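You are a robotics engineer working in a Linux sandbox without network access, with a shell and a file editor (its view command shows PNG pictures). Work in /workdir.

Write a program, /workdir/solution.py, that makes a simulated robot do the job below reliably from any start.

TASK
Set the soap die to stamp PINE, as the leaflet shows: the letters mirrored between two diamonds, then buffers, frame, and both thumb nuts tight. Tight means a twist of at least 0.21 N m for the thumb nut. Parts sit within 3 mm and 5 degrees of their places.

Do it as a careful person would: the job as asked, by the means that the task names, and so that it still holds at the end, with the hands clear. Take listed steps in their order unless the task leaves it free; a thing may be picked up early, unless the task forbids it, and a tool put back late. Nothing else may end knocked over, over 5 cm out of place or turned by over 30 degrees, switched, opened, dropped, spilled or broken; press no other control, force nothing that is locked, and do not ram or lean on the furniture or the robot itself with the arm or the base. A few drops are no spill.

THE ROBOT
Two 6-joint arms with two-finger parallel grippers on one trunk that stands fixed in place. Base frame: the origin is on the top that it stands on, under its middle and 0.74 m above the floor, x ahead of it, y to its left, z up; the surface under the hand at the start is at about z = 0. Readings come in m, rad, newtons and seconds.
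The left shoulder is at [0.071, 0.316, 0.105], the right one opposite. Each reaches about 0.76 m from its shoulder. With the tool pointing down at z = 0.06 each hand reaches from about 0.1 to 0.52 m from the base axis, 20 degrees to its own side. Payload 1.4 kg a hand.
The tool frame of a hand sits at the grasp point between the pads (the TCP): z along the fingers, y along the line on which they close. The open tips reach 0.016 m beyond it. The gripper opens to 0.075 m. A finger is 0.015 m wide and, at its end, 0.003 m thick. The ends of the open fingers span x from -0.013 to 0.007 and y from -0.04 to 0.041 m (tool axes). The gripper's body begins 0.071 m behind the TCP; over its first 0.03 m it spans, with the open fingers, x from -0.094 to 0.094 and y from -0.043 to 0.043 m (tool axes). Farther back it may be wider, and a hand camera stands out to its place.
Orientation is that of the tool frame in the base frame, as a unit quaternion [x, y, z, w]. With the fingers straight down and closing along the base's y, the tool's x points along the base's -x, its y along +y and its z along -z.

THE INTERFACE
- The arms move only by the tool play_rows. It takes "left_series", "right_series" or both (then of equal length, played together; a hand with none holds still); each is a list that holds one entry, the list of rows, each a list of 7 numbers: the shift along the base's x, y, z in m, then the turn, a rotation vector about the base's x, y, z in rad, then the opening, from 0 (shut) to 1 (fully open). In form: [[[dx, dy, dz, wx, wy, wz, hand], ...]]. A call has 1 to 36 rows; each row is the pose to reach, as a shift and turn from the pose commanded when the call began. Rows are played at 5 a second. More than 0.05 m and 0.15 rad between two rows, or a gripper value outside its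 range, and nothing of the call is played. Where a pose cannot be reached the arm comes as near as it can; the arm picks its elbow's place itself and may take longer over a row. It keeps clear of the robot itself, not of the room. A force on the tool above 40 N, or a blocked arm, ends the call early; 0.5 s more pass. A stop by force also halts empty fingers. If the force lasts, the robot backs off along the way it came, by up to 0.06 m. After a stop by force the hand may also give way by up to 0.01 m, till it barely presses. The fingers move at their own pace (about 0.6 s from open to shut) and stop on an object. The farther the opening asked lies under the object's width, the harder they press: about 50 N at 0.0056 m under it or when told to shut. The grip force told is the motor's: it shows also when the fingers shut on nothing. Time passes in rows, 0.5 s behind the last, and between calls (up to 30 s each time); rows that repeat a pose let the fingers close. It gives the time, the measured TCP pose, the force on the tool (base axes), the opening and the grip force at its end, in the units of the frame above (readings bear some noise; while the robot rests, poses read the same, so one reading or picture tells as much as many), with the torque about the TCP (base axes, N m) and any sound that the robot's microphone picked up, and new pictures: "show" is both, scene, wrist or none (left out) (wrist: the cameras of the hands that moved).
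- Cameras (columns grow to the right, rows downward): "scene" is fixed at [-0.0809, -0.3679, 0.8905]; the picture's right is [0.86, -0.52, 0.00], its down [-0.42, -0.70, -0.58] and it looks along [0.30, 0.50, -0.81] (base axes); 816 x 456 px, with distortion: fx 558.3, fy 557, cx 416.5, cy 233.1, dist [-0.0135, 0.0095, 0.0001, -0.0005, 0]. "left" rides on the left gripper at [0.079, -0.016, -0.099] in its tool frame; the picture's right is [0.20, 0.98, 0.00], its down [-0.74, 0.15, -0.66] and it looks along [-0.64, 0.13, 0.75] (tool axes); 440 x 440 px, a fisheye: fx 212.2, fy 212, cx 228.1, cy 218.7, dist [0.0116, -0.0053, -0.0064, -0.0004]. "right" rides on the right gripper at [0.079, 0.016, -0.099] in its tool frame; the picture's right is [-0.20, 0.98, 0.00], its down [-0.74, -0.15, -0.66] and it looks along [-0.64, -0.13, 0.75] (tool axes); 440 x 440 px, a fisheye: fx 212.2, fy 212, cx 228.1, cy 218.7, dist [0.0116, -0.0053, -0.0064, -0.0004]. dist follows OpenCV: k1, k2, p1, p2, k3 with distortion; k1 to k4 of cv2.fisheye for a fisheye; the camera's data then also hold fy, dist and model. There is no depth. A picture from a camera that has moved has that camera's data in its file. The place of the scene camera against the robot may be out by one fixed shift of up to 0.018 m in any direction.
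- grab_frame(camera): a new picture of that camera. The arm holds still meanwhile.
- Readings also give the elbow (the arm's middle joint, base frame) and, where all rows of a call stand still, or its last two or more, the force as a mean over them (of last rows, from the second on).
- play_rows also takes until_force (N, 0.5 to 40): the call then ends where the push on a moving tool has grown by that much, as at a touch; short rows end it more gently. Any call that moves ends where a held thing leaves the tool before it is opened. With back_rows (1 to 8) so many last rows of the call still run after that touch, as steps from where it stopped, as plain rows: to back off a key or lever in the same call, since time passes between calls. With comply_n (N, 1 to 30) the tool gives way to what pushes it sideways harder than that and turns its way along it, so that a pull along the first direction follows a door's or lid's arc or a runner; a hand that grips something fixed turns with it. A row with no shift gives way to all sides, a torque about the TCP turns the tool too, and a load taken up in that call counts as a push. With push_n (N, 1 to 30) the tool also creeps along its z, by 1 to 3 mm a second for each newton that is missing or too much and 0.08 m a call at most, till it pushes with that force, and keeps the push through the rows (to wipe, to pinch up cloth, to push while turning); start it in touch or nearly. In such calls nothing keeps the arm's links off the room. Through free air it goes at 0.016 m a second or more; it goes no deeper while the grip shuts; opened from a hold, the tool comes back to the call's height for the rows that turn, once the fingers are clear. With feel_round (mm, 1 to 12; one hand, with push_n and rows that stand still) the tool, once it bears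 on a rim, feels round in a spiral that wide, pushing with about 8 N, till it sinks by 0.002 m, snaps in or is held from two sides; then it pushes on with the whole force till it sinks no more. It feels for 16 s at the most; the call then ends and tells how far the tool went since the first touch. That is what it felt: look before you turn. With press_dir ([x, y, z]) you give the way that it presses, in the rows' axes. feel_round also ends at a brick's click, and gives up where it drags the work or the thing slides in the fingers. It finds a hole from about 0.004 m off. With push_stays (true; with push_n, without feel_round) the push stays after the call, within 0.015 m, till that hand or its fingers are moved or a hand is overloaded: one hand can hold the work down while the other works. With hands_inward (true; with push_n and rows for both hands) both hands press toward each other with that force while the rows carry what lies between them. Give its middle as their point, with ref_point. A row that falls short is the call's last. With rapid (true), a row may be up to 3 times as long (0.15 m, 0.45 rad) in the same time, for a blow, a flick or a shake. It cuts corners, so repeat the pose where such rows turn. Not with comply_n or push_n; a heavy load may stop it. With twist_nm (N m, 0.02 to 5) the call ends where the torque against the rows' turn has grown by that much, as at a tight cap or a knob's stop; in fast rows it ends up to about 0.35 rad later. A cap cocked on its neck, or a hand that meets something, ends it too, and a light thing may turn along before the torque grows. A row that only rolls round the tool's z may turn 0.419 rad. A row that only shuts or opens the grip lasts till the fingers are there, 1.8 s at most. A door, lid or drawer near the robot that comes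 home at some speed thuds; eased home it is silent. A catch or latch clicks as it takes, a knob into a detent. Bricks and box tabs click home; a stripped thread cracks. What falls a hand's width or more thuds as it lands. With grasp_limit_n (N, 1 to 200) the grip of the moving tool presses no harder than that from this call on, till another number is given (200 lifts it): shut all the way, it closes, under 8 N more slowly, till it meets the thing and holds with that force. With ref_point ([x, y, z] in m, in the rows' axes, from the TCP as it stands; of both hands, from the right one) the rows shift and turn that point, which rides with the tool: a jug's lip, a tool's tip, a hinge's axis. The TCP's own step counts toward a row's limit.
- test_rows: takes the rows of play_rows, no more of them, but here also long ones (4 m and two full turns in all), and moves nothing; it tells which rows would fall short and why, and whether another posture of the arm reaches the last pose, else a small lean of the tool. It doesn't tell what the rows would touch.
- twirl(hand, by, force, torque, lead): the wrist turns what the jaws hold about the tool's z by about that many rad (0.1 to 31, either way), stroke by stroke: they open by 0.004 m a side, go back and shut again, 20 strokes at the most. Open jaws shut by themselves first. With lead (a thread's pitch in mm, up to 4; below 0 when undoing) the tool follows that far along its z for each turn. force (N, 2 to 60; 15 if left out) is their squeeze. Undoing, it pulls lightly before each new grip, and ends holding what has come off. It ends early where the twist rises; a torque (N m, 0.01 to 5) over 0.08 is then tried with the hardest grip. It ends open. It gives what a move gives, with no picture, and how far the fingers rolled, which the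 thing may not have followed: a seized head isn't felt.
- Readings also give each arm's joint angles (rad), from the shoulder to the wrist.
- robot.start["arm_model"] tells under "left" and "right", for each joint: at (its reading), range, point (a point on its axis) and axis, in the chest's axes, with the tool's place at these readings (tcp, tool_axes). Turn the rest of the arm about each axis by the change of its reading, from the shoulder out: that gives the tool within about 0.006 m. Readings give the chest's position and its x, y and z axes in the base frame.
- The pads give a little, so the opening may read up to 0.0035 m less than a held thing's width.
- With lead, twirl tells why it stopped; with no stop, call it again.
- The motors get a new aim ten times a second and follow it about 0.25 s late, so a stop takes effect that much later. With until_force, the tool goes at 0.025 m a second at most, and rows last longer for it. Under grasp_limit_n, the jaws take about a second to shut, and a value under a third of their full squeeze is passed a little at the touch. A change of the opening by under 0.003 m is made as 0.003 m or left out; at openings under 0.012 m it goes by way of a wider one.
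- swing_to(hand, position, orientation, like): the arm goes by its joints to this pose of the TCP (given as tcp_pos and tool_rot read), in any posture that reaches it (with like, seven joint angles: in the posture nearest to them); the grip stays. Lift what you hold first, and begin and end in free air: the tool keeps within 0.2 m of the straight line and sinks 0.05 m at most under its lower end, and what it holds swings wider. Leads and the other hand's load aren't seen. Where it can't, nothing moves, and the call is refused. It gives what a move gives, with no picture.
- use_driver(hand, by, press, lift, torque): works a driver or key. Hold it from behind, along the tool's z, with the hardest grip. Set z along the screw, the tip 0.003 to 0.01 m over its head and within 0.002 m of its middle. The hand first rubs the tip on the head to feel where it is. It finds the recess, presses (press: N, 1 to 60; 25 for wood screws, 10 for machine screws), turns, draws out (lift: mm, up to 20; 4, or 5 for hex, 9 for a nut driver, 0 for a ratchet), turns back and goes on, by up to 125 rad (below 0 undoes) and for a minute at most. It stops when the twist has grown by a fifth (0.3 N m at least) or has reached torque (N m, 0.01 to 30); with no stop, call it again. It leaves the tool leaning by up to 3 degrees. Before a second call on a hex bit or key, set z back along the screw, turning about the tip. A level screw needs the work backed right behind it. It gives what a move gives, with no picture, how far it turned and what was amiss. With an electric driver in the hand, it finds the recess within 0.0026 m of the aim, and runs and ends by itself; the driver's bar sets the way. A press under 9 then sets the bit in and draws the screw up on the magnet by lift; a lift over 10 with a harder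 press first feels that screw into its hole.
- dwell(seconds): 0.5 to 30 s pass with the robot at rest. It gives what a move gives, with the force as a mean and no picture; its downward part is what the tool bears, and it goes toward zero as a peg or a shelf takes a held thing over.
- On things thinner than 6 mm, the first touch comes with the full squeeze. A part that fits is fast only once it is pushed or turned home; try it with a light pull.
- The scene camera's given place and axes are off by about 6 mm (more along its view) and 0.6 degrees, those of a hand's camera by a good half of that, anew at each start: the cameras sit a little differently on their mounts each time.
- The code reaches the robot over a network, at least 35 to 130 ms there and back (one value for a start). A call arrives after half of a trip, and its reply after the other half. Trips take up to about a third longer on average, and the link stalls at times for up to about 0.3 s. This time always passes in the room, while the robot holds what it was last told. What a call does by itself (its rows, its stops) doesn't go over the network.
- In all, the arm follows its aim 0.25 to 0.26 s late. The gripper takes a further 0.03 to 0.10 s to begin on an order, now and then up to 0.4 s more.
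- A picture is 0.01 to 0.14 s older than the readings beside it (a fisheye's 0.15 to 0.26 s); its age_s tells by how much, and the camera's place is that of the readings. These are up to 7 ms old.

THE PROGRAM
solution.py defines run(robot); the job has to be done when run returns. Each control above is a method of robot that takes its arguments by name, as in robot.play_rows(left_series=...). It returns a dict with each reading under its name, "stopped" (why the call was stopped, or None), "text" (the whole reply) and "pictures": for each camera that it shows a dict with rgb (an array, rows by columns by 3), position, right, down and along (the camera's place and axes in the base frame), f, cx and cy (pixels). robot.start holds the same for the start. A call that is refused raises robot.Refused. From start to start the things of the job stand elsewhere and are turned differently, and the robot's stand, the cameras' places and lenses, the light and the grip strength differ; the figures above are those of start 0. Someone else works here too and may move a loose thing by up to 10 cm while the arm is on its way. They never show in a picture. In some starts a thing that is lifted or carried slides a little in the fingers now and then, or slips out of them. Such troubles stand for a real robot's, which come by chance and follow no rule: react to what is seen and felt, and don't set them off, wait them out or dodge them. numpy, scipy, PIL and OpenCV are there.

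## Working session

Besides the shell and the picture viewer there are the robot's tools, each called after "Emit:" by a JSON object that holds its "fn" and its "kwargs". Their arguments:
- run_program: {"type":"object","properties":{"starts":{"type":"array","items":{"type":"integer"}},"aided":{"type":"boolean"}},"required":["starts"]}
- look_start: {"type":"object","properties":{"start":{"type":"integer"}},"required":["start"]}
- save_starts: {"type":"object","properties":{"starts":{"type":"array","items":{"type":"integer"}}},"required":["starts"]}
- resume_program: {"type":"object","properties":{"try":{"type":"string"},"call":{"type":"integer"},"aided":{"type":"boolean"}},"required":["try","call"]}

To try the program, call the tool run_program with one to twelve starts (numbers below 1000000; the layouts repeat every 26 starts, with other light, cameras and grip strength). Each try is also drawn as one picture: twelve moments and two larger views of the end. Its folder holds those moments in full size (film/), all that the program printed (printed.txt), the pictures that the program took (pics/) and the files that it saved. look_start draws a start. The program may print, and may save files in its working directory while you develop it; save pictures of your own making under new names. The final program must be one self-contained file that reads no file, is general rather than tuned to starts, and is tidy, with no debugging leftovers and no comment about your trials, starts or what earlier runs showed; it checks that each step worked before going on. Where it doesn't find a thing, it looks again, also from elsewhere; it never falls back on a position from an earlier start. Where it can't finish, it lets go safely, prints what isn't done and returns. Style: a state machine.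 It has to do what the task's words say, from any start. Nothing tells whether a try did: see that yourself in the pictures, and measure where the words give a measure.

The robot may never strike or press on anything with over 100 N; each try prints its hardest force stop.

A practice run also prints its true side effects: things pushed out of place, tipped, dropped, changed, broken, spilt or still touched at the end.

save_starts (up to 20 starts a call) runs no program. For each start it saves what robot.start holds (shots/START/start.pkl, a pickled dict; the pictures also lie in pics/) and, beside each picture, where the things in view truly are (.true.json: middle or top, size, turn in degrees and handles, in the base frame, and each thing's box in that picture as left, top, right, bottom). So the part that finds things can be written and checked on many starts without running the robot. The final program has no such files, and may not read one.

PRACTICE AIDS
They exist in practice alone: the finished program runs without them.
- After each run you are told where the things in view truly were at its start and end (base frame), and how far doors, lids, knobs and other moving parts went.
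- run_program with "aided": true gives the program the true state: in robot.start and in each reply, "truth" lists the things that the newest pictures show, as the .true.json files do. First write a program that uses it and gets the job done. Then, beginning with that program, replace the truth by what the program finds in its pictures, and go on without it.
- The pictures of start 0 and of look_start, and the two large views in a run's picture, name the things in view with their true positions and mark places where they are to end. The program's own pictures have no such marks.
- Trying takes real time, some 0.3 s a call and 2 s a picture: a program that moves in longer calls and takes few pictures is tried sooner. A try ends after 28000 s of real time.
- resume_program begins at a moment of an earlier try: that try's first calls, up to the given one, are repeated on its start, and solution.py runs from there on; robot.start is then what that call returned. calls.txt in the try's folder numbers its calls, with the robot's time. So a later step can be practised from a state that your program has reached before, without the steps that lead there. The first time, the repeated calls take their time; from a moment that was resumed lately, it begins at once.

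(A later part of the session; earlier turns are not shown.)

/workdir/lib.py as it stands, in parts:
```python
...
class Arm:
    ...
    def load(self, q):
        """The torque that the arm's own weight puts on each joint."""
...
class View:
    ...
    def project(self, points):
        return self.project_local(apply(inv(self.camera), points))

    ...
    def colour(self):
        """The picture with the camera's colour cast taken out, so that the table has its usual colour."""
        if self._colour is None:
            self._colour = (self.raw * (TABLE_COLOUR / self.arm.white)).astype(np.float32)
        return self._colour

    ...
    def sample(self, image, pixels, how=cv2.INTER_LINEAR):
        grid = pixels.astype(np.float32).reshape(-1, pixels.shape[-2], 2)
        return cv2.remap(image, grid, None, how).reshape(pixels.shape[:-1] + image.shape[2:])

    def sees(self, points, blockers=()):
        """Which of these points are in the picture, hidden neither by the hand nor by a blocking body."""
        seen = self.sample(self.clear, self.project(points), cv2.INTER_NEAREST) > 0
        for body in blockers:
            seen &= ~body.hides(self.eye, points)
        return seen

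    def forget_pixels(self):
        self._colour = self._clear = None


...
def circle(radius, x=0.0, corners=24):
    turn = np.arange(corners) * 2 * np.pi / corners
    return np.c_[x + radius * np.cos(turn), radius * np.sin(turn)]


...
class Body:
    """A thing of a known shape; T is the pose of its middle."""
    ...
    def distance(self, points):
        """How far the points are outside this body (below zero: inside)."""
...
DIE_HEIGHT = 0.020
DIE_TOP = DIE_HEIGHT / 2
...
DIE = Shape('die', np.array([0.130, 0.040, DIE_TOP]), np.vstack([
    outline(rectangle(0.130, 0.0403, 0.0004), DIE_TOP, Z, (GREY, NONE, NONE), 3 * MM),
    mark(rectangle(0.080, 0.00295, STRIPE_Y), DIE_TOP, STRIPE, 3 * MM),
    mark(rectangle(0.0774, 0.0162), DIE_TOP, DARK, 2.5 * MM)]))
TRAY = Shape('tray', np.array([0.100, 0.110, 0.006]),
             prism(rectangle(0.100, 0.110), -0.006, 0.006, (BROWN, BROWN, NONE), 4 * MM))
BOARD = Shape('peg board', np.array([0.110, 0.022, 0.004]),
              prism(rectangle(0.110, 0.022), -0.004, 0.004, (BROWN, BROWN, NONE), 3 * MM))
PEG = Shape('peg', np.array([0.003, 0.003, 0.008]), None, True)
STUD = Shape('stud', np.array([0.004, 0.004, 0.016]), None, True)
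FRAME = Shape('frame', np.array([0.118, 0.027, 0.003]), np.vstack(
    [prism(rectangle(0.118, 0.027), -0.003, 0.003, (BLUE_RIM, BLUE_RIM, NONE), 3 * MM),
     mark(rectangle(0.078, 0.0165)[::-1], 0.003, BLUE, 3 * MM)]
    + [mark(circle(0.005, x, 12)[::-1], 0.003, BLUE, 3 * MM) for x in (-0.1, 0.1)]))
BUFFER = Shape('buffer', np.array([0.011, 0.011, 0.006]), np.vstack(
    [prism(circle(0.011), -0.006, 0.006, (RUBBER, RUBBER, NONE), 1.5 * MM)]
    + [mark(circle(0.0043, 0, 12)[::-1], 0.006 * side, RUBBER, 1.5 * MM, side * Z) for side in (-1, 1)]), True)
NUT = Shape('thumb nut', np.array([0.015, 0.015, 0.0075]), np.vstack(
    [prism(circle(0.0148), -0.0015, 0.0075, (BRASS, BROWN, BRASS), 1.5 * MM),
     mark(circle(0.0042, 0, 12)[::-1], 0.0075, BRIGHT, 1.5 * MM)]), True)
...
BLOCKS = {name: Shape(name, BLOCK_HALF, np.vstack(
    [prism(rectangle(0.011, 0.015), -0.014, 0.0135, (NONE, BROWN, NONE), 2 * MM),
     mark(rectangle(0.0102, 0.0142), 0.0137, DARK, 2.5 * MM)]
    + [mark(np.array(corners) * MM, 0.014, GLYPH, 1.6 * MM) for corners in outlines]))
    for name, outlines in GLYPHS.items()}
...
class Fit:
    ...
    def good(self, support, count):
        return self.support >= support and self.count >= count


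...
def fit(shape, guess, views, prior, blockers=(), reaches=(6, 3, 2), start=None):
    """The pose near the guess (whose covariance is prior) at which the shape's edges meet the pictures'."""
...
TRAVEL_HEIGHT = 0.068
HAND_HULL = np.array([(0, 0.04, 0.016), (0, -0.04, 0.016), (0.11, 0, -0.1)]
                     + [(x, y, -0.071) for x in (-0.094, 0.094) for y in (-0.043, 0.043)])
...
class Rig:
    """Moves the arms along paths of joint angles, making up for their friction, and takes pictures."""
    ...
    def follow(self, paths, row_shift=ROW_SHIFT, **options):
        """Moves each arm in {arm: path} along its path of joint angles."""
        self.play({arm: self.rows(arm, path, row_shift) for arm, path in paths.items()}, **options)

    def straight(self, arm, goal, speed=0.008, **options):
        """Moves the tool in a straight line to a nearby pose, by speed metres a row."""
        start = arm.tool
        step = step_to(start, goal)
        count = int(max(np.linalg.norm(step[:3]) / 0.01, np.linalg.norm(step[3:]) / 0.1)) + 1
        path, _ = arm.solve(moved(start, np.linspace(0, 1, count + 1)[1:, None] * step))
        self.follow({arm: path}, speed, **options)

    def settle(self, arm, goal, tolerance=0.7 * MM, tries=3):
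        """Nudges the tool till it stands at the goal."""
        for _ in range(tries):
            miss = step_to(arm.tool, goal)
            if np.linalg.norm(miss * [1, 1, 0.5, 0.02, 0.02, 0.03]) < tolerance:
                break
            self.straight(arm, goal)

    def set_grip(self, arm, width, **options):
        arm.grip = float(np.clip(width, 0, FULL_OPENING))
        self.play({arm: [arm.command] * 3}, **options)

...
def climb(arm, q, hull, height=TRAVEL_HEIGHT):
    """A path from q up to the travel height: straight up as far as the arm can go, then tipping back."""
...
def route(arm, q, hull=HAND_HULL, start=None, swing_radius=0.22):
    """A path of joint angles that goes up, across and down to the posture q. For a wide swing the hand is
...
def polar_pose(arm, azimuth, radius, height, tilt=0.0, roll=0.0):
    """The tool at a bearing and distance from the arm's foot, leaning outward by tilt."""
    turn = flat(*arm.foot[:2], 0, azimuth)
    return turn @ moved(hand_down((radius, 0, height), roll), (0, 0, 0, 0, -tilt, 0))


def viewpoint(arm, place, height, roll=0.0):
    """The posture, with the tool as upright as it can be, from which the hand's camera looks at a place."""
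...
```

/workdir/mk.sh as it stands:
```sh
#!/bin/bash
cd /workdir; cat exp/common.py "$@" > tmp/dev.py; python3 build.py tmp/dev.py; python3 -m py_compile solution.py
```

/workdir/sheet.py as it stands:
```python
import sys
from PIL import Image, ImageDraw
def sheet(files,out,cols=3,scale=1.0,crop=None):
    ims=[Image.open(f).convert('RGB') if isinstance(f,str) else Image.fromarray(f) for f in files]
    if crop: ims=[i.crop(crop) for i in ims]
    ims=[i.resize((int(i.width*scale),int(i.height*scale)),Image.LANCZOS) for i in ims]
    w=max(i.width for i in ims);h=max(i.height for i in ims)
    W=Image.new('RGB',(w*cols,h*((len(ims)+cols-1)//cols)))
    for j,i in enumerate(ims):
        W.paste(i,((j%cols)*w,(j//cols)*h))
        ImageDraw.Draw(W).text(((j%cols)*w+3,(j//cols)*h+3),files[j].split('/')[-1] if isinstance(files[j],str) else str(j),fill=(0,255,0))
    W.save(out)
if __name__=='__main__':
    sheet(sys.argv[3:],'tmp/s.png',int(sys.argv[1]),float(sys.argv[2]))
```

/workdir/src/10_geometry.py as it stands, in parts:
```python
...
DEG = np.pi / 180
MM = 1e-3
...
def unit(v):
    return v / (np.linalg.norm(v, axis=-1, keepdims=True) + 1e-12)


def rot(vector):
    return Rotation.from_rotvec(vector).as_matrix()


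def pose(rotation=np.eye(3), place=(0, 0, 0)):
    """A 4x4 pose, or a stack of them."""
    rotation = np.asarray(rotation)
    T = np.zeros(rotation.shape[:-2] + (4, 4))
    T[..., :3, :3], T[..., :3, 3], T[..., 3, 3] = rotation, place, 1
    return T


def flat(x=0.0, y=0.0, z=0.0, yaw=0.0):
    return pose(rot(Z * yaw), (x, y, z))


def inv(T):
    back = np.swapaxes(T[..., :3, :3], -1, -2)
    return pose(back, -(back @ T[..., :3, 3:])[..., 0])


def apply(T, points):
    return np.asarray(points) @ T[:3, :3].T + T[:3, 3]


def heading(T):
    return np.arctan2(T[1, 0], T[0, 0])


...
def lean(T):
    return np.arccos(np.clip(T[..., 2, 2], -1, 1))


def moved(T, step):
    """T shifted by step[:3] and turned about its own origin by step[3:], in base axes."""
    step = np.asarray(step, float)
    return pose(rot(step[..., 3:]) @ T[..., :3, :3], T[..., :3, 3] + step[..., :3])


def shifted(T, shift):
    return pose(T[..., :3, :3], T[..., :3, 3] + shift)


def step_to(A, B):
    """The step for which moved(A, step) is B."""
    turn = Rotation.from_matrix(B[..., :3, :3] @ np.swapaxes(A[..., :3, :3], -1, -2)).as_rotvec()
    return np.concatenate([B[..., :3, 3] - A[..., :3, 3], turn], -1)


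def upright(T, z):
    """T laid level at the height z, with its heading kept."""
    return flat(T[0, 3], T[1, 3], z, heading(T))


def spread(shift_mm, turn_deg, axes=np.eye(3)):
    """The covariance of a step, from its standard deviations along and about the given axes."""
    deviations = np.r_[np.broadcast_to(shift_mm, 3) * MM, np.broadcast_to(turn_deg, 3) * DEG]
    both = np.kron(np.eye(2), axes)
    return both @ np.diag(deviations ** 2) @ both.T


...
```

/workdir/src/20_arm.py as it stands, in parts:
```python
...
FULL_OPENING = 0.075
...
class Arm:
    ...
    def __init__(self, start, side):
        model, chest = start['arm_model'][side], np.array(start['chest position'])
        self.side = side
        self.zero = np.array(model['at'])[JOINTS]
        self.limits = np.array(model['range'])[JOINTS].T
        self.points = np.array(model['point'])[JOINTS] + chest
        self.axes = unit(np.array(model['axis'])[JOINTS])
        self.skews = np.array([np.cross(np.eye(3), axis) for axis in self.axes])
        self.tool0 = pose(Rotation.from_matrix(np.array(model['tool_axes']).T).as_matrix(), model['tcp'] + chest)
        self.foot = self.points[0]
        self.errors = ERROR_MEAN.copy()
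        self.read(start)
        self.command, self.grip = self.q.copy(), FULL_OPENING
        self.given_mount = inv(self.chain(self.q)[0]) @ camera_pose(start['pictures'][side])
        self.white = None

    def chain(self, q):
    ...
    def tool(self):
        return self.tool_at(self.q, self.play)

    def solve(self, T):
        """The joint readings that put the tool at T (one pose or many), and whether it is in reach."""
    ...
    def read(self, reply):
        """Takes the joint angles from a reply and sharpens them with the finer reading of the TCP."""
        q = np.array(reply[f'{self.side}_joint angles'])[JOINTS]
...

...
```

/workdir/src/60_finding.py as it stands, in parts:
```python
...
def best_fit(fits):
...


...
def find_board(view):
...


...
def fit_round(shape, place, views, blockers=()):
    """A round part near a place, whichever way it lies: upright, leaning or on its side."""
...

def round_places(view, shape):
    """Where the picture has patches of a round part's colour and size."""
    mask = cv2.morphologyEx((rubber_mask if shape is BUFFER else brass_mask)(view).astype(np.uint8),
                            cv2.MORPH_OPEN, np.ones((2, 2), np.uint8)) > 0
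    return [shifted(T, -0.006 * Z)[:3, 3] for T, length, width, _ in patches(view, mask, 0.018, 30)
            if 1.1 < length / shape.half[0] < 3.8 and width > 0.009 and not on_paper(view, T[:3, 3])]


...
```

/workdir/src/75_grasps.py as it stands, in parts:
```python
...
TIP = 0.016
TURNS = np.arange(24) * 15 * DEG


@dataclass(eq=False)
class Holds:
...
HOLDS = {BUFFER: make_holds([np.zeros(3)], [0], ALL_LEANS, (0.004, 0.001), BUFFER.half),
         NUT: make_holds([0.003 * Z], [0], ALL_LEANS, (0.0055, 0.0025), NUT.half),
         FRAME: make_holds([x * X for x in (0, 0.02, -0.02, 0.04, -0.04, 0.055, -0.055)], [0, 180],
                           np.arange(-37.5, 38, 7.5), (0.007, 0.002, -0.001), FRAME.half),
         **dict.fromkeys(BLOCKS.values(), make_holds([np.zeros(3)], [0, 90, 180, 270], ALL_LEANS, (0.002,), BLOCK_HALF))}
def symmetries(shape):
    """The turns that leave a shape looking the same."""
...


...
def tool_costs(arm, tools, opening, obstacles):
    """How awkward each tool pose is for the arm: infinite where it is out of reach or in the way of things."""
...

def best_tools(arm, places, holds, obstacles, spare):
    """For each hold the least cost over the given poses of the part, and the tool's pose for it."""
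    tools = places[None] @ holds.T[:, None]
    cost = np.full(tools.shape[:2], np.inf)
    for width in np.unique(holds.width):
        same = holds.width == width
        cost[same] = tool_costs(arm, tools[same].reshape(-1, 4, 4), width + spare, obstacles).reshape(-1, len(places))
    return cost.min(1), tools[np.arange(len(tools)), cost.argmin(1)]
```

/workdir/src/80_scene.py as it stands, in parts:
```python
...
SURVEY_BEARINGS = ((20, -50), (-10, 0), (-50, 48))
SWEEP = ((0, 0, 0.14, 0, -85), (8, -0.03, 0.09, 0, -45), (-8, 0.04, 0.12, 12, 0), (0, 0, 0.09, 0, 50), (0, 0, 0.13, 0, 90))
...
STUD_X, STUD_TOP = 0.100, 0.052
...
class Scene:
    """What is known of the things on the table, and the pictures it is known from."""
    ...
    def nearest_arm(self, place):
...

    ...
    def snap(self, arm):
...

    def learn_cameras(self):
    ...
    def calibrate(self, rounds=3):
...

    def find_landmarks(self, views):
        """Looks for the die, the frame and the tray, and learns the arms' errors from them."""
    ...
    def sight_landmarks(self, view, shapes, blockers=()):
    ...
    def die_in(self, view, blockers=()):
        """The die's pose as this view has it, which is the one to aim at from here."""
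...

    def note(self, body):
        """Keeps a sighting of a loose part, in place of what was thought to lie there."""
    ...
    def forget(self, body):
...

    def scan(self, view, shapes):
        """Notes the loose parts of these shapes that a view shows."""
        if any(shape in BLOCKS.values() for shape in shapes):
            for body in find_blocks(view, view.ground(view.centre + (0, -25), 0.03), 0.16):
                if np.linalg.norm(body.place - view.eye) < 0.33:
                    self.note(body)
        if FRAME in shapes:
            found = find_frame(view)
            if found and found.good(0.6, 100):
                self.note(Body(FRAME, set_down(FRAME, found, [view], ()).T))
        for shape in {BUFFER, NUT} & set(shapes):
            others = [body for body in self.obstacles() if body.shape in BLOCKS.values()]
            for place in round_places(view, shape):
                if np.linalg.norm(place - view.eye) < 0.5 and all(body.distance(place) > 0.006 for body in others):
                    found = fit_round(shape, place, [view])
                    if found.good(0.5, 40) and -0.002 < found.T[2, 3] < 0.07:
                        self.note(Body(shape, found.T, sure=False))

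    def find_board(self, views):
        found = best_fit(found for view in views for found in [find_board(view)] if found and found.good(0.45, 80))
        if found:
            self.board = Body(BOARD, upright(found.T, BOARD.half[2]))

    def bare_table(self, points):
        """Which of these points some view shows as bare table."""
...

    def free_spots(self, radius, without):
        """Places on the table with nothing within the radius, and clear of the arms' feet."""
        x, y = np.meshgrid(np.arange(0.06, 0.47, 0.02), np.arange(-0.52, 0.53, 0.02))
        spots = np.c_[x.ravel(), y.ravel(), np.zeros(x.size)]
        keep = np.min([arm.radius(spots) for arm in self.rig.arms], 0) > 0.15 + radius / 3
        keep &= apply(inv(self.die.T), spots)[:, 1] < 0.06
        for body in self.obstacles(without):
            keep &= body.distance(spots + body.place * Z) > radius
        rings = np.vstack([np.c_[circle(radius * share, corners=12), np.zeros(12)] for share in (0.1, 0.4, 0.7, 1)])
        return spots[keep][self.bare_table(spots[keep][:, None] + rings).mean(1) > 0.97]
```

```bash
cd /workdir && python3 - <<'E'
p='src/60_finding.py'; s=open(p).read()
s=s.replace('''def round_places(view, shape):
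    """Where the picture has patches of a round part's colour and size."""
    mask = cv2.morphologyEx((rubber_mask if shape is BUFFER else brass_mask)(view).astype(np.uint8),
                            cv2.MORPH_OPEN, np.ones((2, 2), np.uint8)) > 0
''','''def colour_mask(view, shape):
    return (rubber_mask if shape is BUFFER else brass_mask)(view).astype(np.uint8)


def has_colour(view, shape, T):
    """Whether a round part's face, where it is turned to the camera, has the part's colour."""
    facing = unit(view.eye - T[:3, 3]) @ T[:3, 2]
    ring = apply(T, np.c_[circle(0.7 * shape.half[0]), np.full(24, np.sign(facing) * shape.half[2])])
    shown = view.sample(colour_mask(view, shape), view.project(ring), cv2.INTER_NEAREST)[view.sees(ring)]
    return abs(facing) < 0.25 or (len(shown) > 8 and shown.mean() > 0.7)


def round_places(view, shape):
    """Where the picture has patches of a round part's colour and size."""
    mask = cv2.morphologyEx(colour_mask(view, shape), cv2.MORPH_OPEN, np.ones((2, 2), np.uint8)) > 0
''')
open(p,'w').write(s)

p='src/80_scene.py'; s=open(p).read()
s=s.replace("if found.good(0.5, 40) and -0.002 < found.T[2, 3] < 0.07:","if found.good(0.55, 40) and -0.002 < found.T[2, 3] < 0.07 and has_colour(view, shape, found.T):")
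s=s.replace("""        found = best_fit(found for view in views for found in [find_board(view)] if found and found.good(0.45, 80))
""","""        others = list(self.marks.values())
        found = best_fit(found for view in views for found in [find_board(view)] if found and found.good(0.6, 100)
                         and all(body.distance(found.T[:3, 3]) > 0.02 for body in others))
""")
i=s.index("    def free_spots")
s=s[:i]+'''    def free_places(self, shape, without):
        """Upright poses on the table at which a part and the fingers round it are clear of everything."""
        corner, cell = np.array([0.0, -0.6]), 0.01
        cells = np.dstack([corner + cell * np.moveaxis(np.indices((56, 121)), 0, -1), np.zeros((56, 121))])
        free = self.bare_table(cells) & (apply(inv(self.die.T), cells)[..., 1] < 0.1)
        free &= np.min([arm.radius(cells) for arm in self.rig.arms], 0) > 0.11
        for body in self.obstacles(without):
            free &= body.distance(cells + body.place * Z) > 0.004
        room = cell * cv2.distanceTransform(np.pad(free, 1).astype(np.uint8), cv2.DIST_L2, 5)[1:-1, 1:-1]
        spots = cells[::2, ::2][room[::2, ::2] > 0.046] + shape.half * Z
        places = pose(np.tile(rot(TURNS[:, None] * Z), (len(spots), 1, 1)), np.repeat(spots, len(TURNS), 0))
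        along = np.linspace(-1, 1, 7)[:, None] * (shape.half[0] - shape.half[1]).clip(0)
        index = np.round((places[:, None, :2, 3] + along * places[:, None, :2, 0] - corner) / cell).astype(int)
        index = index.clip(0, np.array(room.shape) - 1)
        return places[room[index[..., 0], index[..., 1]].min(1) > 0.042]
'''
open(p,'w').write(s)

p='src/75_grasps.py'; s=open(p).read()
i=s.index("def best_tools")
s=s[:i]+'''def hold_costs(arm, places, holds, obstacles, spare):
    """The cost of each hold (rows) at each pose of the part (columns), with the fingers open by spare."""
    tools = places[None] @ holds.T[:, None]
    cost = np.full(tools.shape[:2], np.inf)
    for width in np.unique(holds.width):
        same, opening = holds.width == width, min(width + spare, FULL_OPENING)
        cost[same] = tool_costs(arm, tools[same].reshape(-1, 4, 4), opening, obstacles).reshape(-1, len(places))
    for barred in arm.barred:
        cost[np.linalg.norm(step_to(barred, tools.reshape(-1, 4, 4)) * [1, 1, 1, 0.07, 0.07, 0.07], axis=1)
             .reshape(cost.shape) < 0.02] = np.inf
    return cost + holds.cost[:, None] / 2


@dataclass
class Move:
    """One arm takes a part from a pose to a goal: to its seat, or to a place from which it is better taken."""
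    cost: float
    arm: Arm
    body: Body
    hold: np.ndarray
    width: float
    goal: np.ndarray
    final: bool


def plan_move(scene, body, seat):
    """The next move that brings a part to its seat most easily, or None."""
    shape, arms, obstacles = body.shape, scene.rig.arms, scene.obstacles(without=body)
    holds, turns = HOLDS[shape], symmetries(shape)
    picks = {arm: hold_costs(arm, body.T @ turns, holds, obstacles, PICK_SPARE) for arm in arms}
    seats = {arm: SEAT_WEIGHT * hold_costs(arm, seat @ turns, holds, obstacles, RELEASE_SPARE) for arm in arms}
    if shape is NUT:
        for cost in seats.values():
            cost[holds.T[:, 2, 2] > -0.999] = np.inf

    def cheapest(arm, index, goals, costs, final):
        total = picks[arm][index].min(1)[:, None] + costs
        row, column = np.unravel_index(np.argmin(total), total.shape)
        hold = index[row]
        turned = Body(shape, body.T @ turns[np.argmin(picks[arm][hold])])
        return Move(total.min(), arm, turned, holds.T[hold], holds.width[hold], goals[column], final)

    moves = [cheapest(arm, np.arange(len(holds.T)), seat @ turns, seats[arm], True) for arm in arms]
    setter = min(arms, key=lambda arm: seats[arm].min())
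    if min(move.cost for move in moves) > RELAY_COST + seats[setter].min():
        places = scene.free_places(shape, body)
        for arm in arms:
            index, onward = (np.nonzero(cost.min(1) < min(cost.min() + 6, np.inf))[0] for cost in (picks[arm], seats[setter]))
            if len(index) and len(onward) and len(places):
                relays = handy_places(places, {arm, setter}, scene.die.place)
                later = hold_costs(setter, relays, holds[onward], obstacles, PICK_SPARE)
                later = (later + seats[setter][onward].min(1)[:, None]).min(0)
                if shape.round:
                    later = np.repeat(later.reshape(-1, len(TURNS)).min(1), len(TURNS))
                for tip in (0, 15, -15, 28, -28) if shape is BUFFER else (0,):
                    goals = tipped(shape, relays, tip * DEG)
                    costs = hold_costs(arm, goals, holds[index], obstacles, RELEASE_SPARE)
                    moves.append(cheapest(arm, index, goals, costs + later + RELAY_COST + abs(tip) / 15, False))
    best = min(moves, key=lambda move: move.cost)
    return best if np.isfinite(best.cost) else None


def handy_places(places, arms, towards, count=5):
    """Of the free places, those at the few spots that are handiest for the arms."""
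    spots = np.unique(places[:, :3, 3], axis=0)
    trouble = sum(np.maximum(np.abs(arm.radius(spots) - 0.28) - 0.05, 0) for arm in arms)
    chosen = []
    for spot in spots[np.argsort(trouble + 0.1 * np.linalg.norm(spots - towards, axis=1))]:
        if len(chosen) < count and all(np.linalg.norm(spot - other) > 0.03 for other in chosen):
            chosen.append(spot)
    return places[(places[:, None, :3, 3] == chosen).all(-1).any(-1)]


def tipped(shape, places, angle):
    """The poses tipped about their y axis, with the lowest edge still on the table."""
    rise = shape.half[0] * abs(np.sin(angle)) + shape.half[2] * (abs(np.cos(angle)) - 1)
    return shifted(places @ pose(rot(Y * angle)), rise * Z)
'''
s=s.replace("TURNS = np.arange(24) * 15 * DEG\n","TURNS = np.arange(24) * 15 * DEG\nPICK_SPARE, RELEASE_SPARE = 0.02, 0.008\nSEAT_WEIGHT, RELAY_COST = 2, 3\n")
open(p,'w').write(s)
p='src/20_arm.py'; s=open(p).read()
s=s.replace("        self.white = None\n","        self.white, self.barred = None, []\n")
open(p,'w').write(s)
E
cat > src/90_job.py <<'E'


# ---------------------------------------------------------------- the job

POCKET_PITCH, POCKET_DEPTH = 0.026, 0.008
FRAME_BED = DIE_HEIGHT + 2 * BUFFER.half[2]
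NUT_BED = FRAME_BED + 2 * FRAME.half[2]
PARK_BEARING = {'left': 30 * DEG, 'right': -30 * DEG}
MOST_TRIES = 8


class Setback(Exception):
    """A step did not work out, and has to be taken up again."""


@dataclass(eq=False)
class Step:
    """A part and its seat: x along the die, the heights of its foot there and where it first meets the die."""
    name: str
    shape: Shape
    x: float
    bed: float
    entry: float
    tries: int = 0
    body: Body = None

    def seat(self, die):
        return die @ flat(self.x, 0, self.bed + self.shape.half[2] - DIE_TOP)


def leaflet_steps(word='PINE'):
    def block(name, pocket):
        return Step(f'{name} in pocket {pocket + 1}', BLOCKS[name], (pocket - 2.5) * POCKET_PITCH,
                    DIE_HEIGHT - POCKET_DEPTH, DIE_HEIGHT)

    studs = (('left', -STUD_X), ('right', STUD_X))
    return ([block(letter, 4 - k) for k, letter in enumerate(word)] + [block('diamond', k) for k in (0, 5)]
            + [Step(f'{side} buffer', BUFFER, x, DIE_HEIGHT, STUD_TOP) for side, x in studs]
            + [Step('frame', FRAME, 0, FRAME_BED, STUD_TOP)]
            + [Step(f'{side} thumb nut', NUT, x, NUT_BED, STUD_TOP) for side, x in studs])


class Job:
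    """A state machine: each state does one thing and returns the next state."""

    def __init__(self, robot):
        self.rig = Rig(robot)
        self.scene = Scene(self.rig)
        self.steps = leaflet_steps()
        self.step = self.move = self.held = None

    def run(self):
        state = self.survey
        while state:
            state = state()

    # ---- getting about

    def park_posture(self, arm):
        return arm.solve(polar_pose(arm, PARK_BEARING[arm.side], 0.21, 0.12))[0]

    def go(self, arm, q, hull=HAND_HULL):
        """Takes an arm to a posture, once the other one is out of the way."""
        for other in self.rig.arms:
            if other is not arm and np.abs(other.q - self.park_posture(other)).max() > 8 * DEG:
                self.rig.follow({other: route(other, self.park_posture(other))})
        self.rig.follow({arm: route(arm, q, hull)})

    def posture(self, arm, tool):
        q, reached = arm.solve(tool)
        if not reached:
            raise Setback('out of reach')
        return q

    def held_body(self, tool):
        return Body(self.move.body.shape, tool @ self.held)

    def held_hull(self):
        corners = np.array(list(itertools.product((-1, 1), repeat=3))) * self.move.body.shape.half
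        return np.vstack([HAND_HULL, apply(self.held, corners)])

    # ---- states

    def survey(self):
        rig, scene = self.rig, self.scene
        for bearings in SURVEY_BEARINGS:
            rig.follow({arm: route(arm, arm.solve(polar_pose(arm, bearing * DEG, 0.22, 0.18, 10 * DEG))[0])
                        for arm, bearing in zip(rig.arms, bearings)})
            for arm in rig.arms:
                scene.snap(arm)
        rig.follow({arm: route(arm, self.park_posture(arm)) for arm in rig.arms})
        scene.learn_cameras()
        scene.find_landmarks(scene.views)
        return self.learn_arms

    def learn_arms(self):
        scene = self.scene
        for arm in self.rig.arms:
            for shape in (DIE, TRAY, FRAME):
                mark = scene.marks.get(shape)
                if mark and scene.nearest_arm(mark.place) is arm:
                    self.sweep(arm, mark.place)
                    break
        scene.calibrate()
        if FRAME in scene.marks:
            scene.note(Body(FRAME, scene.marks[FRAME].T))
        scene.find_board(scene.views)
        if TRAY in scene.marks:
            self.inspect(scene.marks[TRAY].place, list(BLOCKS.values()), 0.13)
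        for view in scene.views[:8]:
            scene.scan(view, (BUFFER, NUT))
        return self.choose

    def sweep(self, arm, place):
        azimuth, radius = arm.azimuth(place), np.clip(arm.radius(place), 0.22, 0.33)
        for turn, out, height, tilt, roll in SWEEP:
            q, reached = arm.solve(polar_pose(arm, azimuth + turn * DEG, radius + out, height, tilt * DEG, roll * DEG))
            if reached:
                self.go(arm, q)
                self.scene.sight_landmarks(self.scene.snap(arm), (DIE, TRAY, FRAME))

    def inspect(self, place, shapes, height):
        arm = self.scene.nearest_arm(place)
        self.go(arm, viewpoint(arm, place, height))
        self.scene.scan(self.scene.snap(arm), shapes)

    def choose(self):
        self.step = next((step for step in self.steps if not step.body), None)
        return self.locate if self.step else None

    def locate(self):
        scene, shape = self.scene, self.step.shape
        seat = self.step.seat(scene.die.T)
        candidates = [body for body in scene.loose if body.shape is shape]
        self.part = min(candidates, key=lambda body: np.linalg.norm(body.place - seat[:3, 3]))
        if not self.part.sure:
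            arm, views = scene.nearest_arm(self.part.place), []
            for roll in (-45 * DEG, 45 * DEG):
                self.go(arm, viewpoint(arm, self.part.place, 0.088, roll))
                views.append(scene.snap(arm))
            place = min(round_places(views[0], shape), key=lambda p: np.linalg.norm(p - self.part.place))
            found = fit_round(shape, place, views)
            scene.forget(self.part)
            self.part = Body(shape, found.T)
            scene.note(self.part)
        return self.plan

    def plan(self):
        self.move = plan_move(self.scene, self.part, self.step.seat(self.scene.die.T))
        return self.reach

    def sight_part(self, shift_mm, reaches):
        """Sharpens the pose of the part that is to be taken with a new picture."""
        body, view = self.move.body, self.scene.snap(self.move.arm)
        level = lean(body.T) < 3 * DEG
        prior = spread((shift_mm, shift_mm, 0.8), (0.5, 0.5, 4)) if level else spread((shift_mm, shift_mm, 1.5), 3)
        found = fit(body.shape, body.T, [view], prior, self.scene.obstacles(without=self.part), reaches)
        self.last = found
        if not found.good(0.45, 30):
            raise Setback('the part is not where it was')
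        body.T = self.part.T = found.T
        return view

    def reach(self):
        move, rig = self.move, self.rig
        move.arm.grip = min(move.width + PICK_SPARE, FULL_OPENING)
        self.go(move.arm, climb(move.arm, self.posture(move.arm, move.body.T @ move.hold), HAND_HULL)[-1])
        self.sight_part(6, (12, 8, 4, 2, 2))
        above = shifted(move.body.T @ move.hold, 0.02 * Z)
        rig.straight(move.arm, above, 0.012)
        self.sight_part(2.5, (6, 3, 2))
        rig.straight(move.arm, move.body.T @ move.hold)
        rig.settle(move.arm, move.body.T @ move.hold, 1.2 * MM, 2)
        return self.grasp

    def grasp(self):
        move, arm = self.move, self.move.arm
        view = self.sight_part(1.5, (4, 2, 2))
        seen = inv(view.tool) @ move.body.T
        self.rig.set_grip(arm, 0, grasp_limit_n=GRIP_FORCE.get(move.body.shape, 200))
        self.rig.set_grip(arm, 0)
        planned = inv(move.hold)
        slack = step_to(planned, seen) * [1, 0, 1, 0, 1, 0]
        self.held = moved(planned, slack)
        self.scene.forget(self.part)
        self.rig.follow({arm: climb(arm, arm.q, self.held_hull())}, 0.012)
        return self.carry

    def sight_held(self):
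        """Takes a picture and finds in it how the part sits in the hand."""
        view = self.scene.snap(self.move.arm)
        prior = spread((1.5, 0.4, 0.7), (0.6, 1.5, 0.6), view.tool[:3, :3])
        found = fit(self.move.body.shape, view.tool @ self.held, [view], prior, (), (5, 3, 2))
        self.last = found
        self.held = inv(view.tool) @ found.T
        return view

    def carry(self):
        move = self.move
        self.sight_held()
        lift = self.step.entry - self.step.bed + 0.007 if move.final else 0.012
        self.go(move.arm, self.posture(move.arm, shifted(move.goal, lift * Z) @ inv(self.held)), self.held_hull())
        return self.aim if move.final else self.lay_down

    def lay_down(self):
        move = self.move
        self.sight_held()
        self.rig.straight(move.arm, shifted(move.goal, -1 * MM * Z) @ inv(self.held), 0.005)
        body = self.held_body(move.arm.tool)
        self.release()
        self.scene.note(Body(body.shape, upright(body.T, body.shape.half[2]), sure=not body.shape.round))
        return self.locate

    def release(self):
        arm = self.move.arm
        self.rig.set_grip(arm, self.move.width + RELEASE_SPARE)
        self.held = None
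        self.rig.follow({arm: climb(arm, arm.q, HAND_HULL, TRAVEL_HEIGHT + 0.004)}, 0.012)

    def seat_tool(self, view):
        """The tool's pose that puts the held part on its seat, as a view has both."""
        die = self.scene.die_in(view, [self.held_body(view.tool)])
        return die @ inv(self.scene.die.T) @ self.move.goal @ inv(self.held)

    def aim(self):
        arm, lift = self.move.arm, self.step.entry - self.step.bed + 0.004
        for _ in range(3):
            self.target = self.seat_tool(self.sight_held())
            miss = step_to(arm.tool, self.target)
            if np.linalg.norm(miss[:2]) < 2.5 * MM and np.linalg.norm(miss[3:]) < 2 * DEG:
                break
            self.rig.straight(arm, shifted(self.target, lift * Z))
        return self.insert

    def insert(self):
        arm = self.move.arm
        self.rig.settle(arm, shifted(self.target, (self.step.entry - self.step.bed + 0.002) * Z))
        self.rig.straight(arm, shifted(self.target, -2 * MM * Z), 0.004)
        self.release()
        return self.check

    def check(self):
        view = self.scene.snap(self.move.arm)
        self.step.body = Body(self.step.shape, self.move.goal)
        self.scene.seated.append(self.step.body)
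        return self.choose


GRIP_FORCE = {BUFFER: 15}
E
cat > exp/common.py <<'E'
import pickle, traceback, builtins, time
np.set_printoptions(linewidth=220, suppress=True, precision=1)
_LOG=[]
def log(*a): _LOG.append(' '.join(str(x) for x in a))
def S(step): return (np.asarray(step)*[1e3,1e3,1e3,1/DEG,1/DEG,1/DEG]).round(1)
class Rec:
    """wraps the robot, logs every call"""
    def __init__(s, robot):
        s.robot=robot; s.start=robot.start; s.log=[('start',{},s.pack(robot.start),None)]; s.rig=None; s.tag=None; s.truth=None; s.pics=0
    def pack(s,r):
        r=dict(r); r['pictures']={k:{**p,'rgb':cv2.imencode('.png',p['rgb'])[1]} for k,p in (r.get('pictures') or {}).items() if k!='scene'}; return r
    def __getattr__(s,name):
        def f(**k):
            r=getattr(s.robot,name)(**k); s.truth=r.get('truth',s.truth); s.pics+=name=='grab_frame'
            s.log.append((name,{a:b for a,b in k.items() if 'series' not in a},s.pack(r),{'tag':s.tag,**({a.side:a.command.copy() for a in s.rig.arms} if s.rig else {})})); return r
        return f
    def save(s): pickle.dump(s.log,open('log.pkl','wb')); open('log.txt','w').write('\n'.join(_LOG)+'\n')
def truth_of(rec,key,near=None):
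    T=[t for t in rec.truth or [] if key in t['name']]
    if near is not None and T: T=[min(T,key=lambda t:np.linalg.norm(np.array(t['centre'])-near))]
    return [((np.array(t['centre'])*1e3).astype(int).tolist(),t['yaw'],t['tilt']) for t in T]
def key_of(shape): return {'frame':'die frame','buffer':'buffer','thumb nut':'nut','diamond':'diamond'}.get(shape.name,'letter '+shape.name.lower())
def drive(cls,robot):
    rec=Rec(robot); job=cls(rec); rec.rig=job.rig; job.rec=rec; state=job.survey; t0=time.time()
    try:
        while state:
            rec.tag=state.__name__; nxt=state(); job.after(state.__name__); state=nxt
    except Exception:
        log(traceback.format_exc()[-700:])
    finally:
        log('real %.0f s'%(time.time()-t0),'pics',rec.pics); rec.save()
E
cat > exp/e3.py <<'E'
class Dev(Job):
    def after(s,name):
        m=s.move; x=''
        if name=='plan': x=f"{m.arm.side} final={m.final} cost {m.cost:.1f} lean {np.arctan2(-m.hold[0,2],-m.hold[2,2])/DEG:.0f} from {m.body.place*1e3} to {m.goal[:3,3]*1e3} q {m.arm.solve(m.body.T@m.hold)[0]/DEG} {m.arm.solve(m.goal@m.hold)[0]/DEG}"
        if name=='reach': x=f"{S(step_to(m.body.T@m.hold,m.arm.tool))} sup {s.last.support:.2f}"
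        if name in('grasp','carry','aim'): x=f"held {S(step_to(inv(m.hold),s.held))} sup {s.last.support:.2f} {s.last.count} open {m.arm.opening} F {s.rig.reply[m.arm.side+'_grasp_force']}"
        if name=='aim': x+=f" miss {S(step_to(s.target,m.arm.tool))}"
        if name=='check': x=truth_of(s.rec,key_of(s.step.shape),s.step.body.place)
        if name=='learn_arms': x=[(b.shape.name,(b.place*1e3).round().tolist(),round(heading(b.T)/DEG)) for b in [s.scene.die]+s.scene.loose]
        log(len(s.rec.log)-1,s.step and s.step.name,name,x)
    def release(s):
        a=s.move.arm
        if s.move.final: log('   at release',S(step_to(s.target,a.tool)),s.rig.reply[a.side+'_ft_force'])
        Job.release(s)
    def choose(s):
        r=Job.choose(s)
        return None if s.step.shape is BUFFER else r
def run(robot): drive(Dev,robot)
E
./mk.sh exp/e3.py
```

```text
(no output)
```

Emit:
{"fn": "run_program", "kwargs": {"starts": [0], "aided": true}}

```text
start 0: the program ran to its end; ended at 230 s after 136 calls; force stops 0; side effects: none; picture: runs/012_start0/film.png
truly, at the start (base frame, m): letter n type block middle [0.224, 0.458, 0.019], turned -64.0 degrees; diamond type block middle [0.246, 0.406, 0.019], turned -69.0 degrees; letter p type block middle [0.268, 0.355, 0.019], turned 111.0 degrees; letter e type block middle [0.303, 0.431, 0.019], turned -71.0 degrees; letter i type block middle [0.325, 0.379, 0.019], turned -66.0 degrees; diamond type block middle [0.382, 0.404, 0.019], turned -63.0 degrees; die frame middle [0.366, -0.193, 0.017], turned -81.0 degrees; rubber buffer middle [0.256, -0.008, 0.011], turned 4.0 degrees; rubber buffer middle [0.227, -0.092, 0.014], turned -123.0 degrees; thumb nut middle [0.196, -0.139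, 0.016], turned -123.0 degrees; thumb nut middle [0.166, -0.186, 0.016], turned -123.0 degrees; letter l type block middle [0.281, 0.482, 0.019], turned -65.0 degrees; frame rest middle [0.366, -0.193, 0.007], turned -81.0 degrees; letter t type block middle [0.338, 0.507, 0.019], turned 114.0 degrees; type tray middle [0.303, 0.431, 0.006], turned -67.0 degrees; letter h type block middle [0.36, 0.455, 0.019], turned -70.0 degrees
truly, at the end (base frame, m): letter n type block middle [0.32, 0.162, 0.029], turned 90.0 degrees; diamond type block middle [0.32, 0.215, 0.026], turned 91.0 degrees; letter p type block middle [0.319, 0.111, 0.026], turned -90.0 degrees; letter e type block middle [0.32, 0.189, 0.026], turned -92.0 degrees; letter i type block middle [0.32, 0.136, 0.026], turned -90.0 degrees; diamond type block middle [0.382, 0.404, 0.019], turned -63.0 degrees; die frame middle [0.366, -0.193, 0.017], turned -81.0 degrees; rubber buffer middle [0.256, -0.008, 0.011], turned 4.0 degrees; rubber buffer middle [0.227, -0.092, 0.014], turned -123.0 degrees; thumb nut middle [0.196, -0.139, 0.016], turned -123.0 degrees; thumb nut middle [0.166, -0.186, 0.016], turned -123.0 degrees; type tray middle [0.303, 0.431, 0.006], turned -67.0 degrees; letter h type block middle [0.36, 0.455, 0.019], turned -70.0 degrees; frame rest middle [0.366, -0.193, 0.007], turned -81.0 degrees; letter l type block middle [0.281, 0.482, 0.019], turned -65.0 degrees; letter t type block middle [0.338, 0.507, 0.019], turned 114.0 degrees
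```

```bash
cd /workdir; cat $(ls -d runs/* | tail -1)/log.txt | cut -c1-420
```

```text
10 None survey 
34 None learn_arms [('die', [319.0, 142.0, 10.0], -90), ('frame', [367.0, -189.0, 17.0], 100), ('P', [268.0, 348.0, 19.0], 112), ('I', [326.0, 372.0, 19.0], 115), ('diamond', [246.0, 399.0, 19.0], 110), ('E', [304.0, 423.0, 19.0], -72), ('H', [361.0, 448.0, 19.0], 110), ('N', [224.0, 451.0, 19.0], 117), ('L', [282.0, 475.0, 19.0], -66), ('T', [339.0, 500.0, 19.0], 113), ('buffer', [256.0, -13.0, 14.0], 88), ('thumb n
34 P in pocket 5 choose 
34 P in pocket 5 locate 
34 P in pocket 5 plan left final=True cost 1.1 lean -0 from [268.3 347.5  18.9] to [319.4 103.   26. ] q [-24.2  -8.5 134.1  55.   91.9  79.2] [ 42.5  20.7  99.3  60.1  90.  -55.8]
40 P in pocket 5 reach [-0.3 -0.3 -0.4  0.  -0.1 -0.1] sup 0.72
44 P in pocket 5 grasp held [-0.3  0.  -1.   0.  -0.2  0. ] sup 0.65 107 open 0.0295 F 49.7
47 P in pocket 5 carry held [-0.   0.5 -0.9  0.3 -1.5  0.1] sup 0.64 85 open 0.0295 F 50.4
48 P in pocket 5 aim held [ 0.1  0.5 -1.1  0.4 -0.1  0.1] sup 0.61 86 open 0.0295 F 50.4 miss [-0.5  0.6  9.6  1.2  0.6  0.2]
   at release [ 0.4 -1.2 -0.7 -0.3 -0.   0.1] [0.1, -2.4, 1.1]
54 P in pocket 5 insert 
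55 P in pocket 5 check [([320, 111, 26], -90.0, 0)]
55 I in pocket 4 choose 
55 I in pocket 4 locate 
55 I in pocket 4 plan left final=True cost 1.2 lean -0 from [325.9 371.9  19. ] to [319.4 129.   26. ] q [ -6.1   7.8 118.2  54.5  91.7 -79.5] [ 39.2  17.2 104.1  58.8  90.  -59. ]
60 I in pocket 4 reach [-1.   0.3 -1.2 -0.2  0.3  0.1] sup 0.65
64 I in pocket 4 grasp held [-0.1  0.  -1.4  0.  -0.1  0. ] sup 0.63 94 open 0.0295 F 50.1
66 I in pocket 4 carry held [-1.7  0.4 -1.7 -0.1 -1.4  0. ] sup 0.69 72 open 0.0295 F 49.6
67 I in pocket 4 aim held [-0.8  0.6 -1.9 -0.1 -1.5  0. ] sup 0.64 71 open 0.0295 F 49.6 miss [-1.   0.4 10.5 -0.6  0.4  0.1]
   at release [-0.  -1.7  0.9 -0.6  0.  -0. ] [0.9, -1.3, 1.9]
73 I in pocket 4 insert 
74 I in pocket 4 check [([320, 137, 26], -90.0, 0)]
74 N in pocket 3 choose 
74 N in pocket 3 locate 
74 N in pocket 3 plan left final=True cost 0.9 lean -0 from [224.4 451.   19. ] to [319.5 155.   26. ] q [-51.9  -3.  128.7  54.3  92.7  56.6] [ 35.6  14.1 108.3  57.9  90.1 -62.6]
82 N in pocket 3 reach [-0.3 -0.4 -0.4  0.   0.2 -0.1] sup 0.69
86 N in pocket 3 grasp held [-0.5  0.  -0.8  0.  -0.2  0. ] sup 0.63 121 open 0.0295 F 50.5
89 N in pocket 3 carry held [-0.6  0.4 -1.1  0.1 -1.7 -0.1] sup 0.59 100 open 0.0295 F 49.6
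90 N in pocket 3 aim held [-0.4  0.5 -1.2  0.1 -1.3 -0.1] sup 0.59 100 open 0.0295 F 49.6 miss [ 0.9  1.7 11.3  0.4  0.3  0.5]
   at release [ 0.8  0.2  7.4  0.5 -0.5  0.1] [0.6, -1.2, 4.8]
96 N in pocket 3 insert 
97 N in pocket 3 check [([320, 162, 29], 90.0, 28)]
97 E in pocket 2 choose 
97 E in pocket 2 locate 
97 E in pocket 2 plan left final=True cost 2.0 lean -0 from [303.9 423.4  19. ] to [319.6 181.   26. ] q [-17.4   4.4 121.9  54.2  91.7 -97.4] [ 31.7  11.2 112.1  57.1  90.2 -66.5]
102 E in pocket 2 reach [-0.8  0.1  0.  -0.   0.3  0.1] sup 0.78
106 E in pocket 2 grasp held [-0.1  0.   0.   0.  -0.1  0. ] sup 0.69 121 open 0.0295 F 50.3
108 E in pocket 2 carry held [-0.8  0.4  0.1 -0.1 -2.4 -0. ] sup 0.70 95 open 0.0295 F 50.3
109 E in pocket 2 aim held [-1.1  0.5 -0.3 -0.3 -3.6 -0. ] sup 0.74 95 open 0.0295 F 50.3 miss [-1.7  1.5 12.1 -1.4 -0.   0.2]
   at release [ 1.  -1.4  1.7 -0.8 -0.   0. ] [1.7, -0.2, 1.3]
115 E in pocket 2 insert 
116 E in pocket 2 check [([320, 189, 26], -91.0, 0)]
116 diamond in pocket 1 choose 
116 diamond in pocket 1 locate 
116 diamond in pocket 1 plan left final=True cost 1.2 lean -0 from [246.3 399.1  19. ] to [319.6 207.   26. ] q [-38.8  -6.4 132.2  54.8  92.1  63.4] [ 27.5   8.6 115.2  56.6  90.4 -70.8]
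121 diamond in pocket 1 reach [ 0.5 -0.8 -1.1 -0.   0.3 -0.2] sup 0.68
125 diamond in pocket 1 grasp held [ 0.1  0.  -1.2  0.  -0.1  0. ] sup 0.58 80 open 0.0295 F 49.7
128 diamond in pocket 1 carry held [-0.4  0.5 -1.5  0.4 -1.6 -0.1] sup 0.72 68 open 0.0295 F 50.4
129 diamond in pocket 1 aim held [ 0.3  0.6 -1.7  0.5 -0.2 -0.2] sup 0.69 68 open 0.0295 F 50.4 miss [-0.3 -0.1 11.5  1.3  0.4  0. ]
   at release [ 1.1 -0.   3.1 -0.2 -0.4 -0.1] [0.7, -1.4, 4.1]
135 diamond in pocket 1 insert 
136 diamond in pocket 1 check [([320, 215, 26], 91.0, 0)]
136 diamond in pocket 6 choose 
Traceback (most recent call last):
  File "solution.py", line 1575, in drive
    rec.tag=state.__name__; nxt=state(); job.after(state.__name__); state=nxt
                                ~~~~~^^
  File "solution.py", line 1432, in locate
    self.part = min(candidates, key=lambda body: np.linalg.norm(body.place - seat[:3, 3]))
                ~~~^^^^^^^^^^^^^^^^^^^^^^^^^^^^^^^^^^^^^^^^^^^^^^^^^^^^^^^^^^^^^^^^^^^^^^^
ValueError: min() iterable argument is empty

real 206 s pics 47
```

```bash
cd /workdir
python3 - <<'E'
p='/workdir/exp/common.py'; s=open(p).read()
i=s.index('def drive')
s=s[:i]+'''RESUME=None; SNAP=('choose',)
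SHAPES={s.name:s for s in [DIE,TRAY,BOARD,PEG,STUD,FRAME,BUFFER,NUT,*BLOCKS.values()]}
class Pk(pickle.Pickler):
    def persistent_id(s,o):
        if isinstance(o,Shape): return ('shape',o.name)
        if isinstance(o,Rec): return ('rec',0)
        if isinstance(o,type) and globals().get(o.__name__) is o and o.__module__==Rec.__module__: return ('class',o.__name__)
def thaw(path,rec,scope):
    class U(pickle.Unpickler):
        def persistent_load(s,k): return SHAPES[k[1]] if k[0]=='shape' else rec if k[0]=='rec' else scope[k[1]]
    return U(open(path,'rb')).load()
def freeze(job,name,n):
    for v in job.scene.views: v.forget_pixels()
    Pk(open(f'state_{n}.pkl','wb')).dump((job,name,n))
def drive(cls,robot):
    rec=Rec(robot); t0=time.time(); rec.base=0
    if RESUME: job,name,rec.base=thaw(RESUME,rec,globals()); state=getattr(job,name)
    else: job=cls(rec); state=job.survey
    rec.rig=job.rig; job.rec=rec
    try:
        while state:
            rec.tag=state.__name__; nxt=job.advance(state) if hasattr(job,'advance') else state(); job.after(state.__name__); state=nxt
            if state and state.__name__ in SNAP: freeze(job,state.__name__,rec.n)
    except Exception:
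        log(traceback.format_exc()[-700:])
    finally:
        log('real %.0f s, cpu %.0f s'%(time.time()-t0,time.process_time()),'pics',rec.pics); rec.save()
Rec.n=property(lambda s:len(s.log)-1+s.base)
'''
open(p,'w').write(s)
E
ls runs/012_start0/pics | head -5; ls runs/012_start0/pics | wc -l; sed -n '88,97p' runs/012_start0/calls.txt; ls runs/012_start0/pics/*.png | sed -n '16,40p' | xargs -n1 basename | tr '\n' ' '
```

```text
000_left.json
000_left.png
000_right.json
000_right.png
000_scene.json
100
88 153.8 s play_rows
89 155.1 s play_rows
90 155.2 s grab_frame
91 156.8 s play_rows
92 158.4 s play_rows
93 159.9 s play_rows
94 161.9 s play_rows
95 163.3 s play_rows
96 165.5 s play_rows
97 165.6 s grab_frame
031_right.png 034_right.png 036_right.png 039_right.png 043_left.png 046_left.png 048_left.png 052_left.png 057_left.png 061_left.png 070_left.png 072_left.png 075_left.png 077_left.png 082_left.png 084_left.png 093_left.png 097_left.png 099_left.png 104_left.png 108_left.png 112_left.png 120_left.png 122_left.png 125_left.png 
```

```bash
cd /workdir && cat > pics.py <<'E'
"""pics.py RUN cols scale [crop l,t,r,b|-] call...: pictures of a run's log by call number -> tmp/s.png"""
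import sys,pickle,glob,cv2,re
from sheet import sheet
d=glob.glob('/workdir/runs/'+sys.argv[1]+'*')[0]; L=pickle.load(open(d+'/log.pkl','rb')); base=L[0][1].get('base',0)
crop=None if sys.argv[4]=='-' else tuple(map(int,sys.argv[4].split(','))); ims=[]
for c in sys.argv[5:]:
    i=int(c)-base
    while not L[i][2]['pictures']: i-=1
    ims+=[cv2.imdecode(p['rgb'],1) for p in L[i][2]['pictures'].values()]
sheet(ims,'tmp/s.png',int(sys.argv[2]),float(sys.argv[3]),crop)
E
sed -i "s/    rec.rig=job.rig; job.rec=rec/    rec.rig=job.rig; job.rec=rec; rec.log[0][1]['base']=rec.base/" exp/common.py
./py pics.py 012 3 1.7 100,90,380,330 34 83 90 97 109 129
```

```text
(no output)
```

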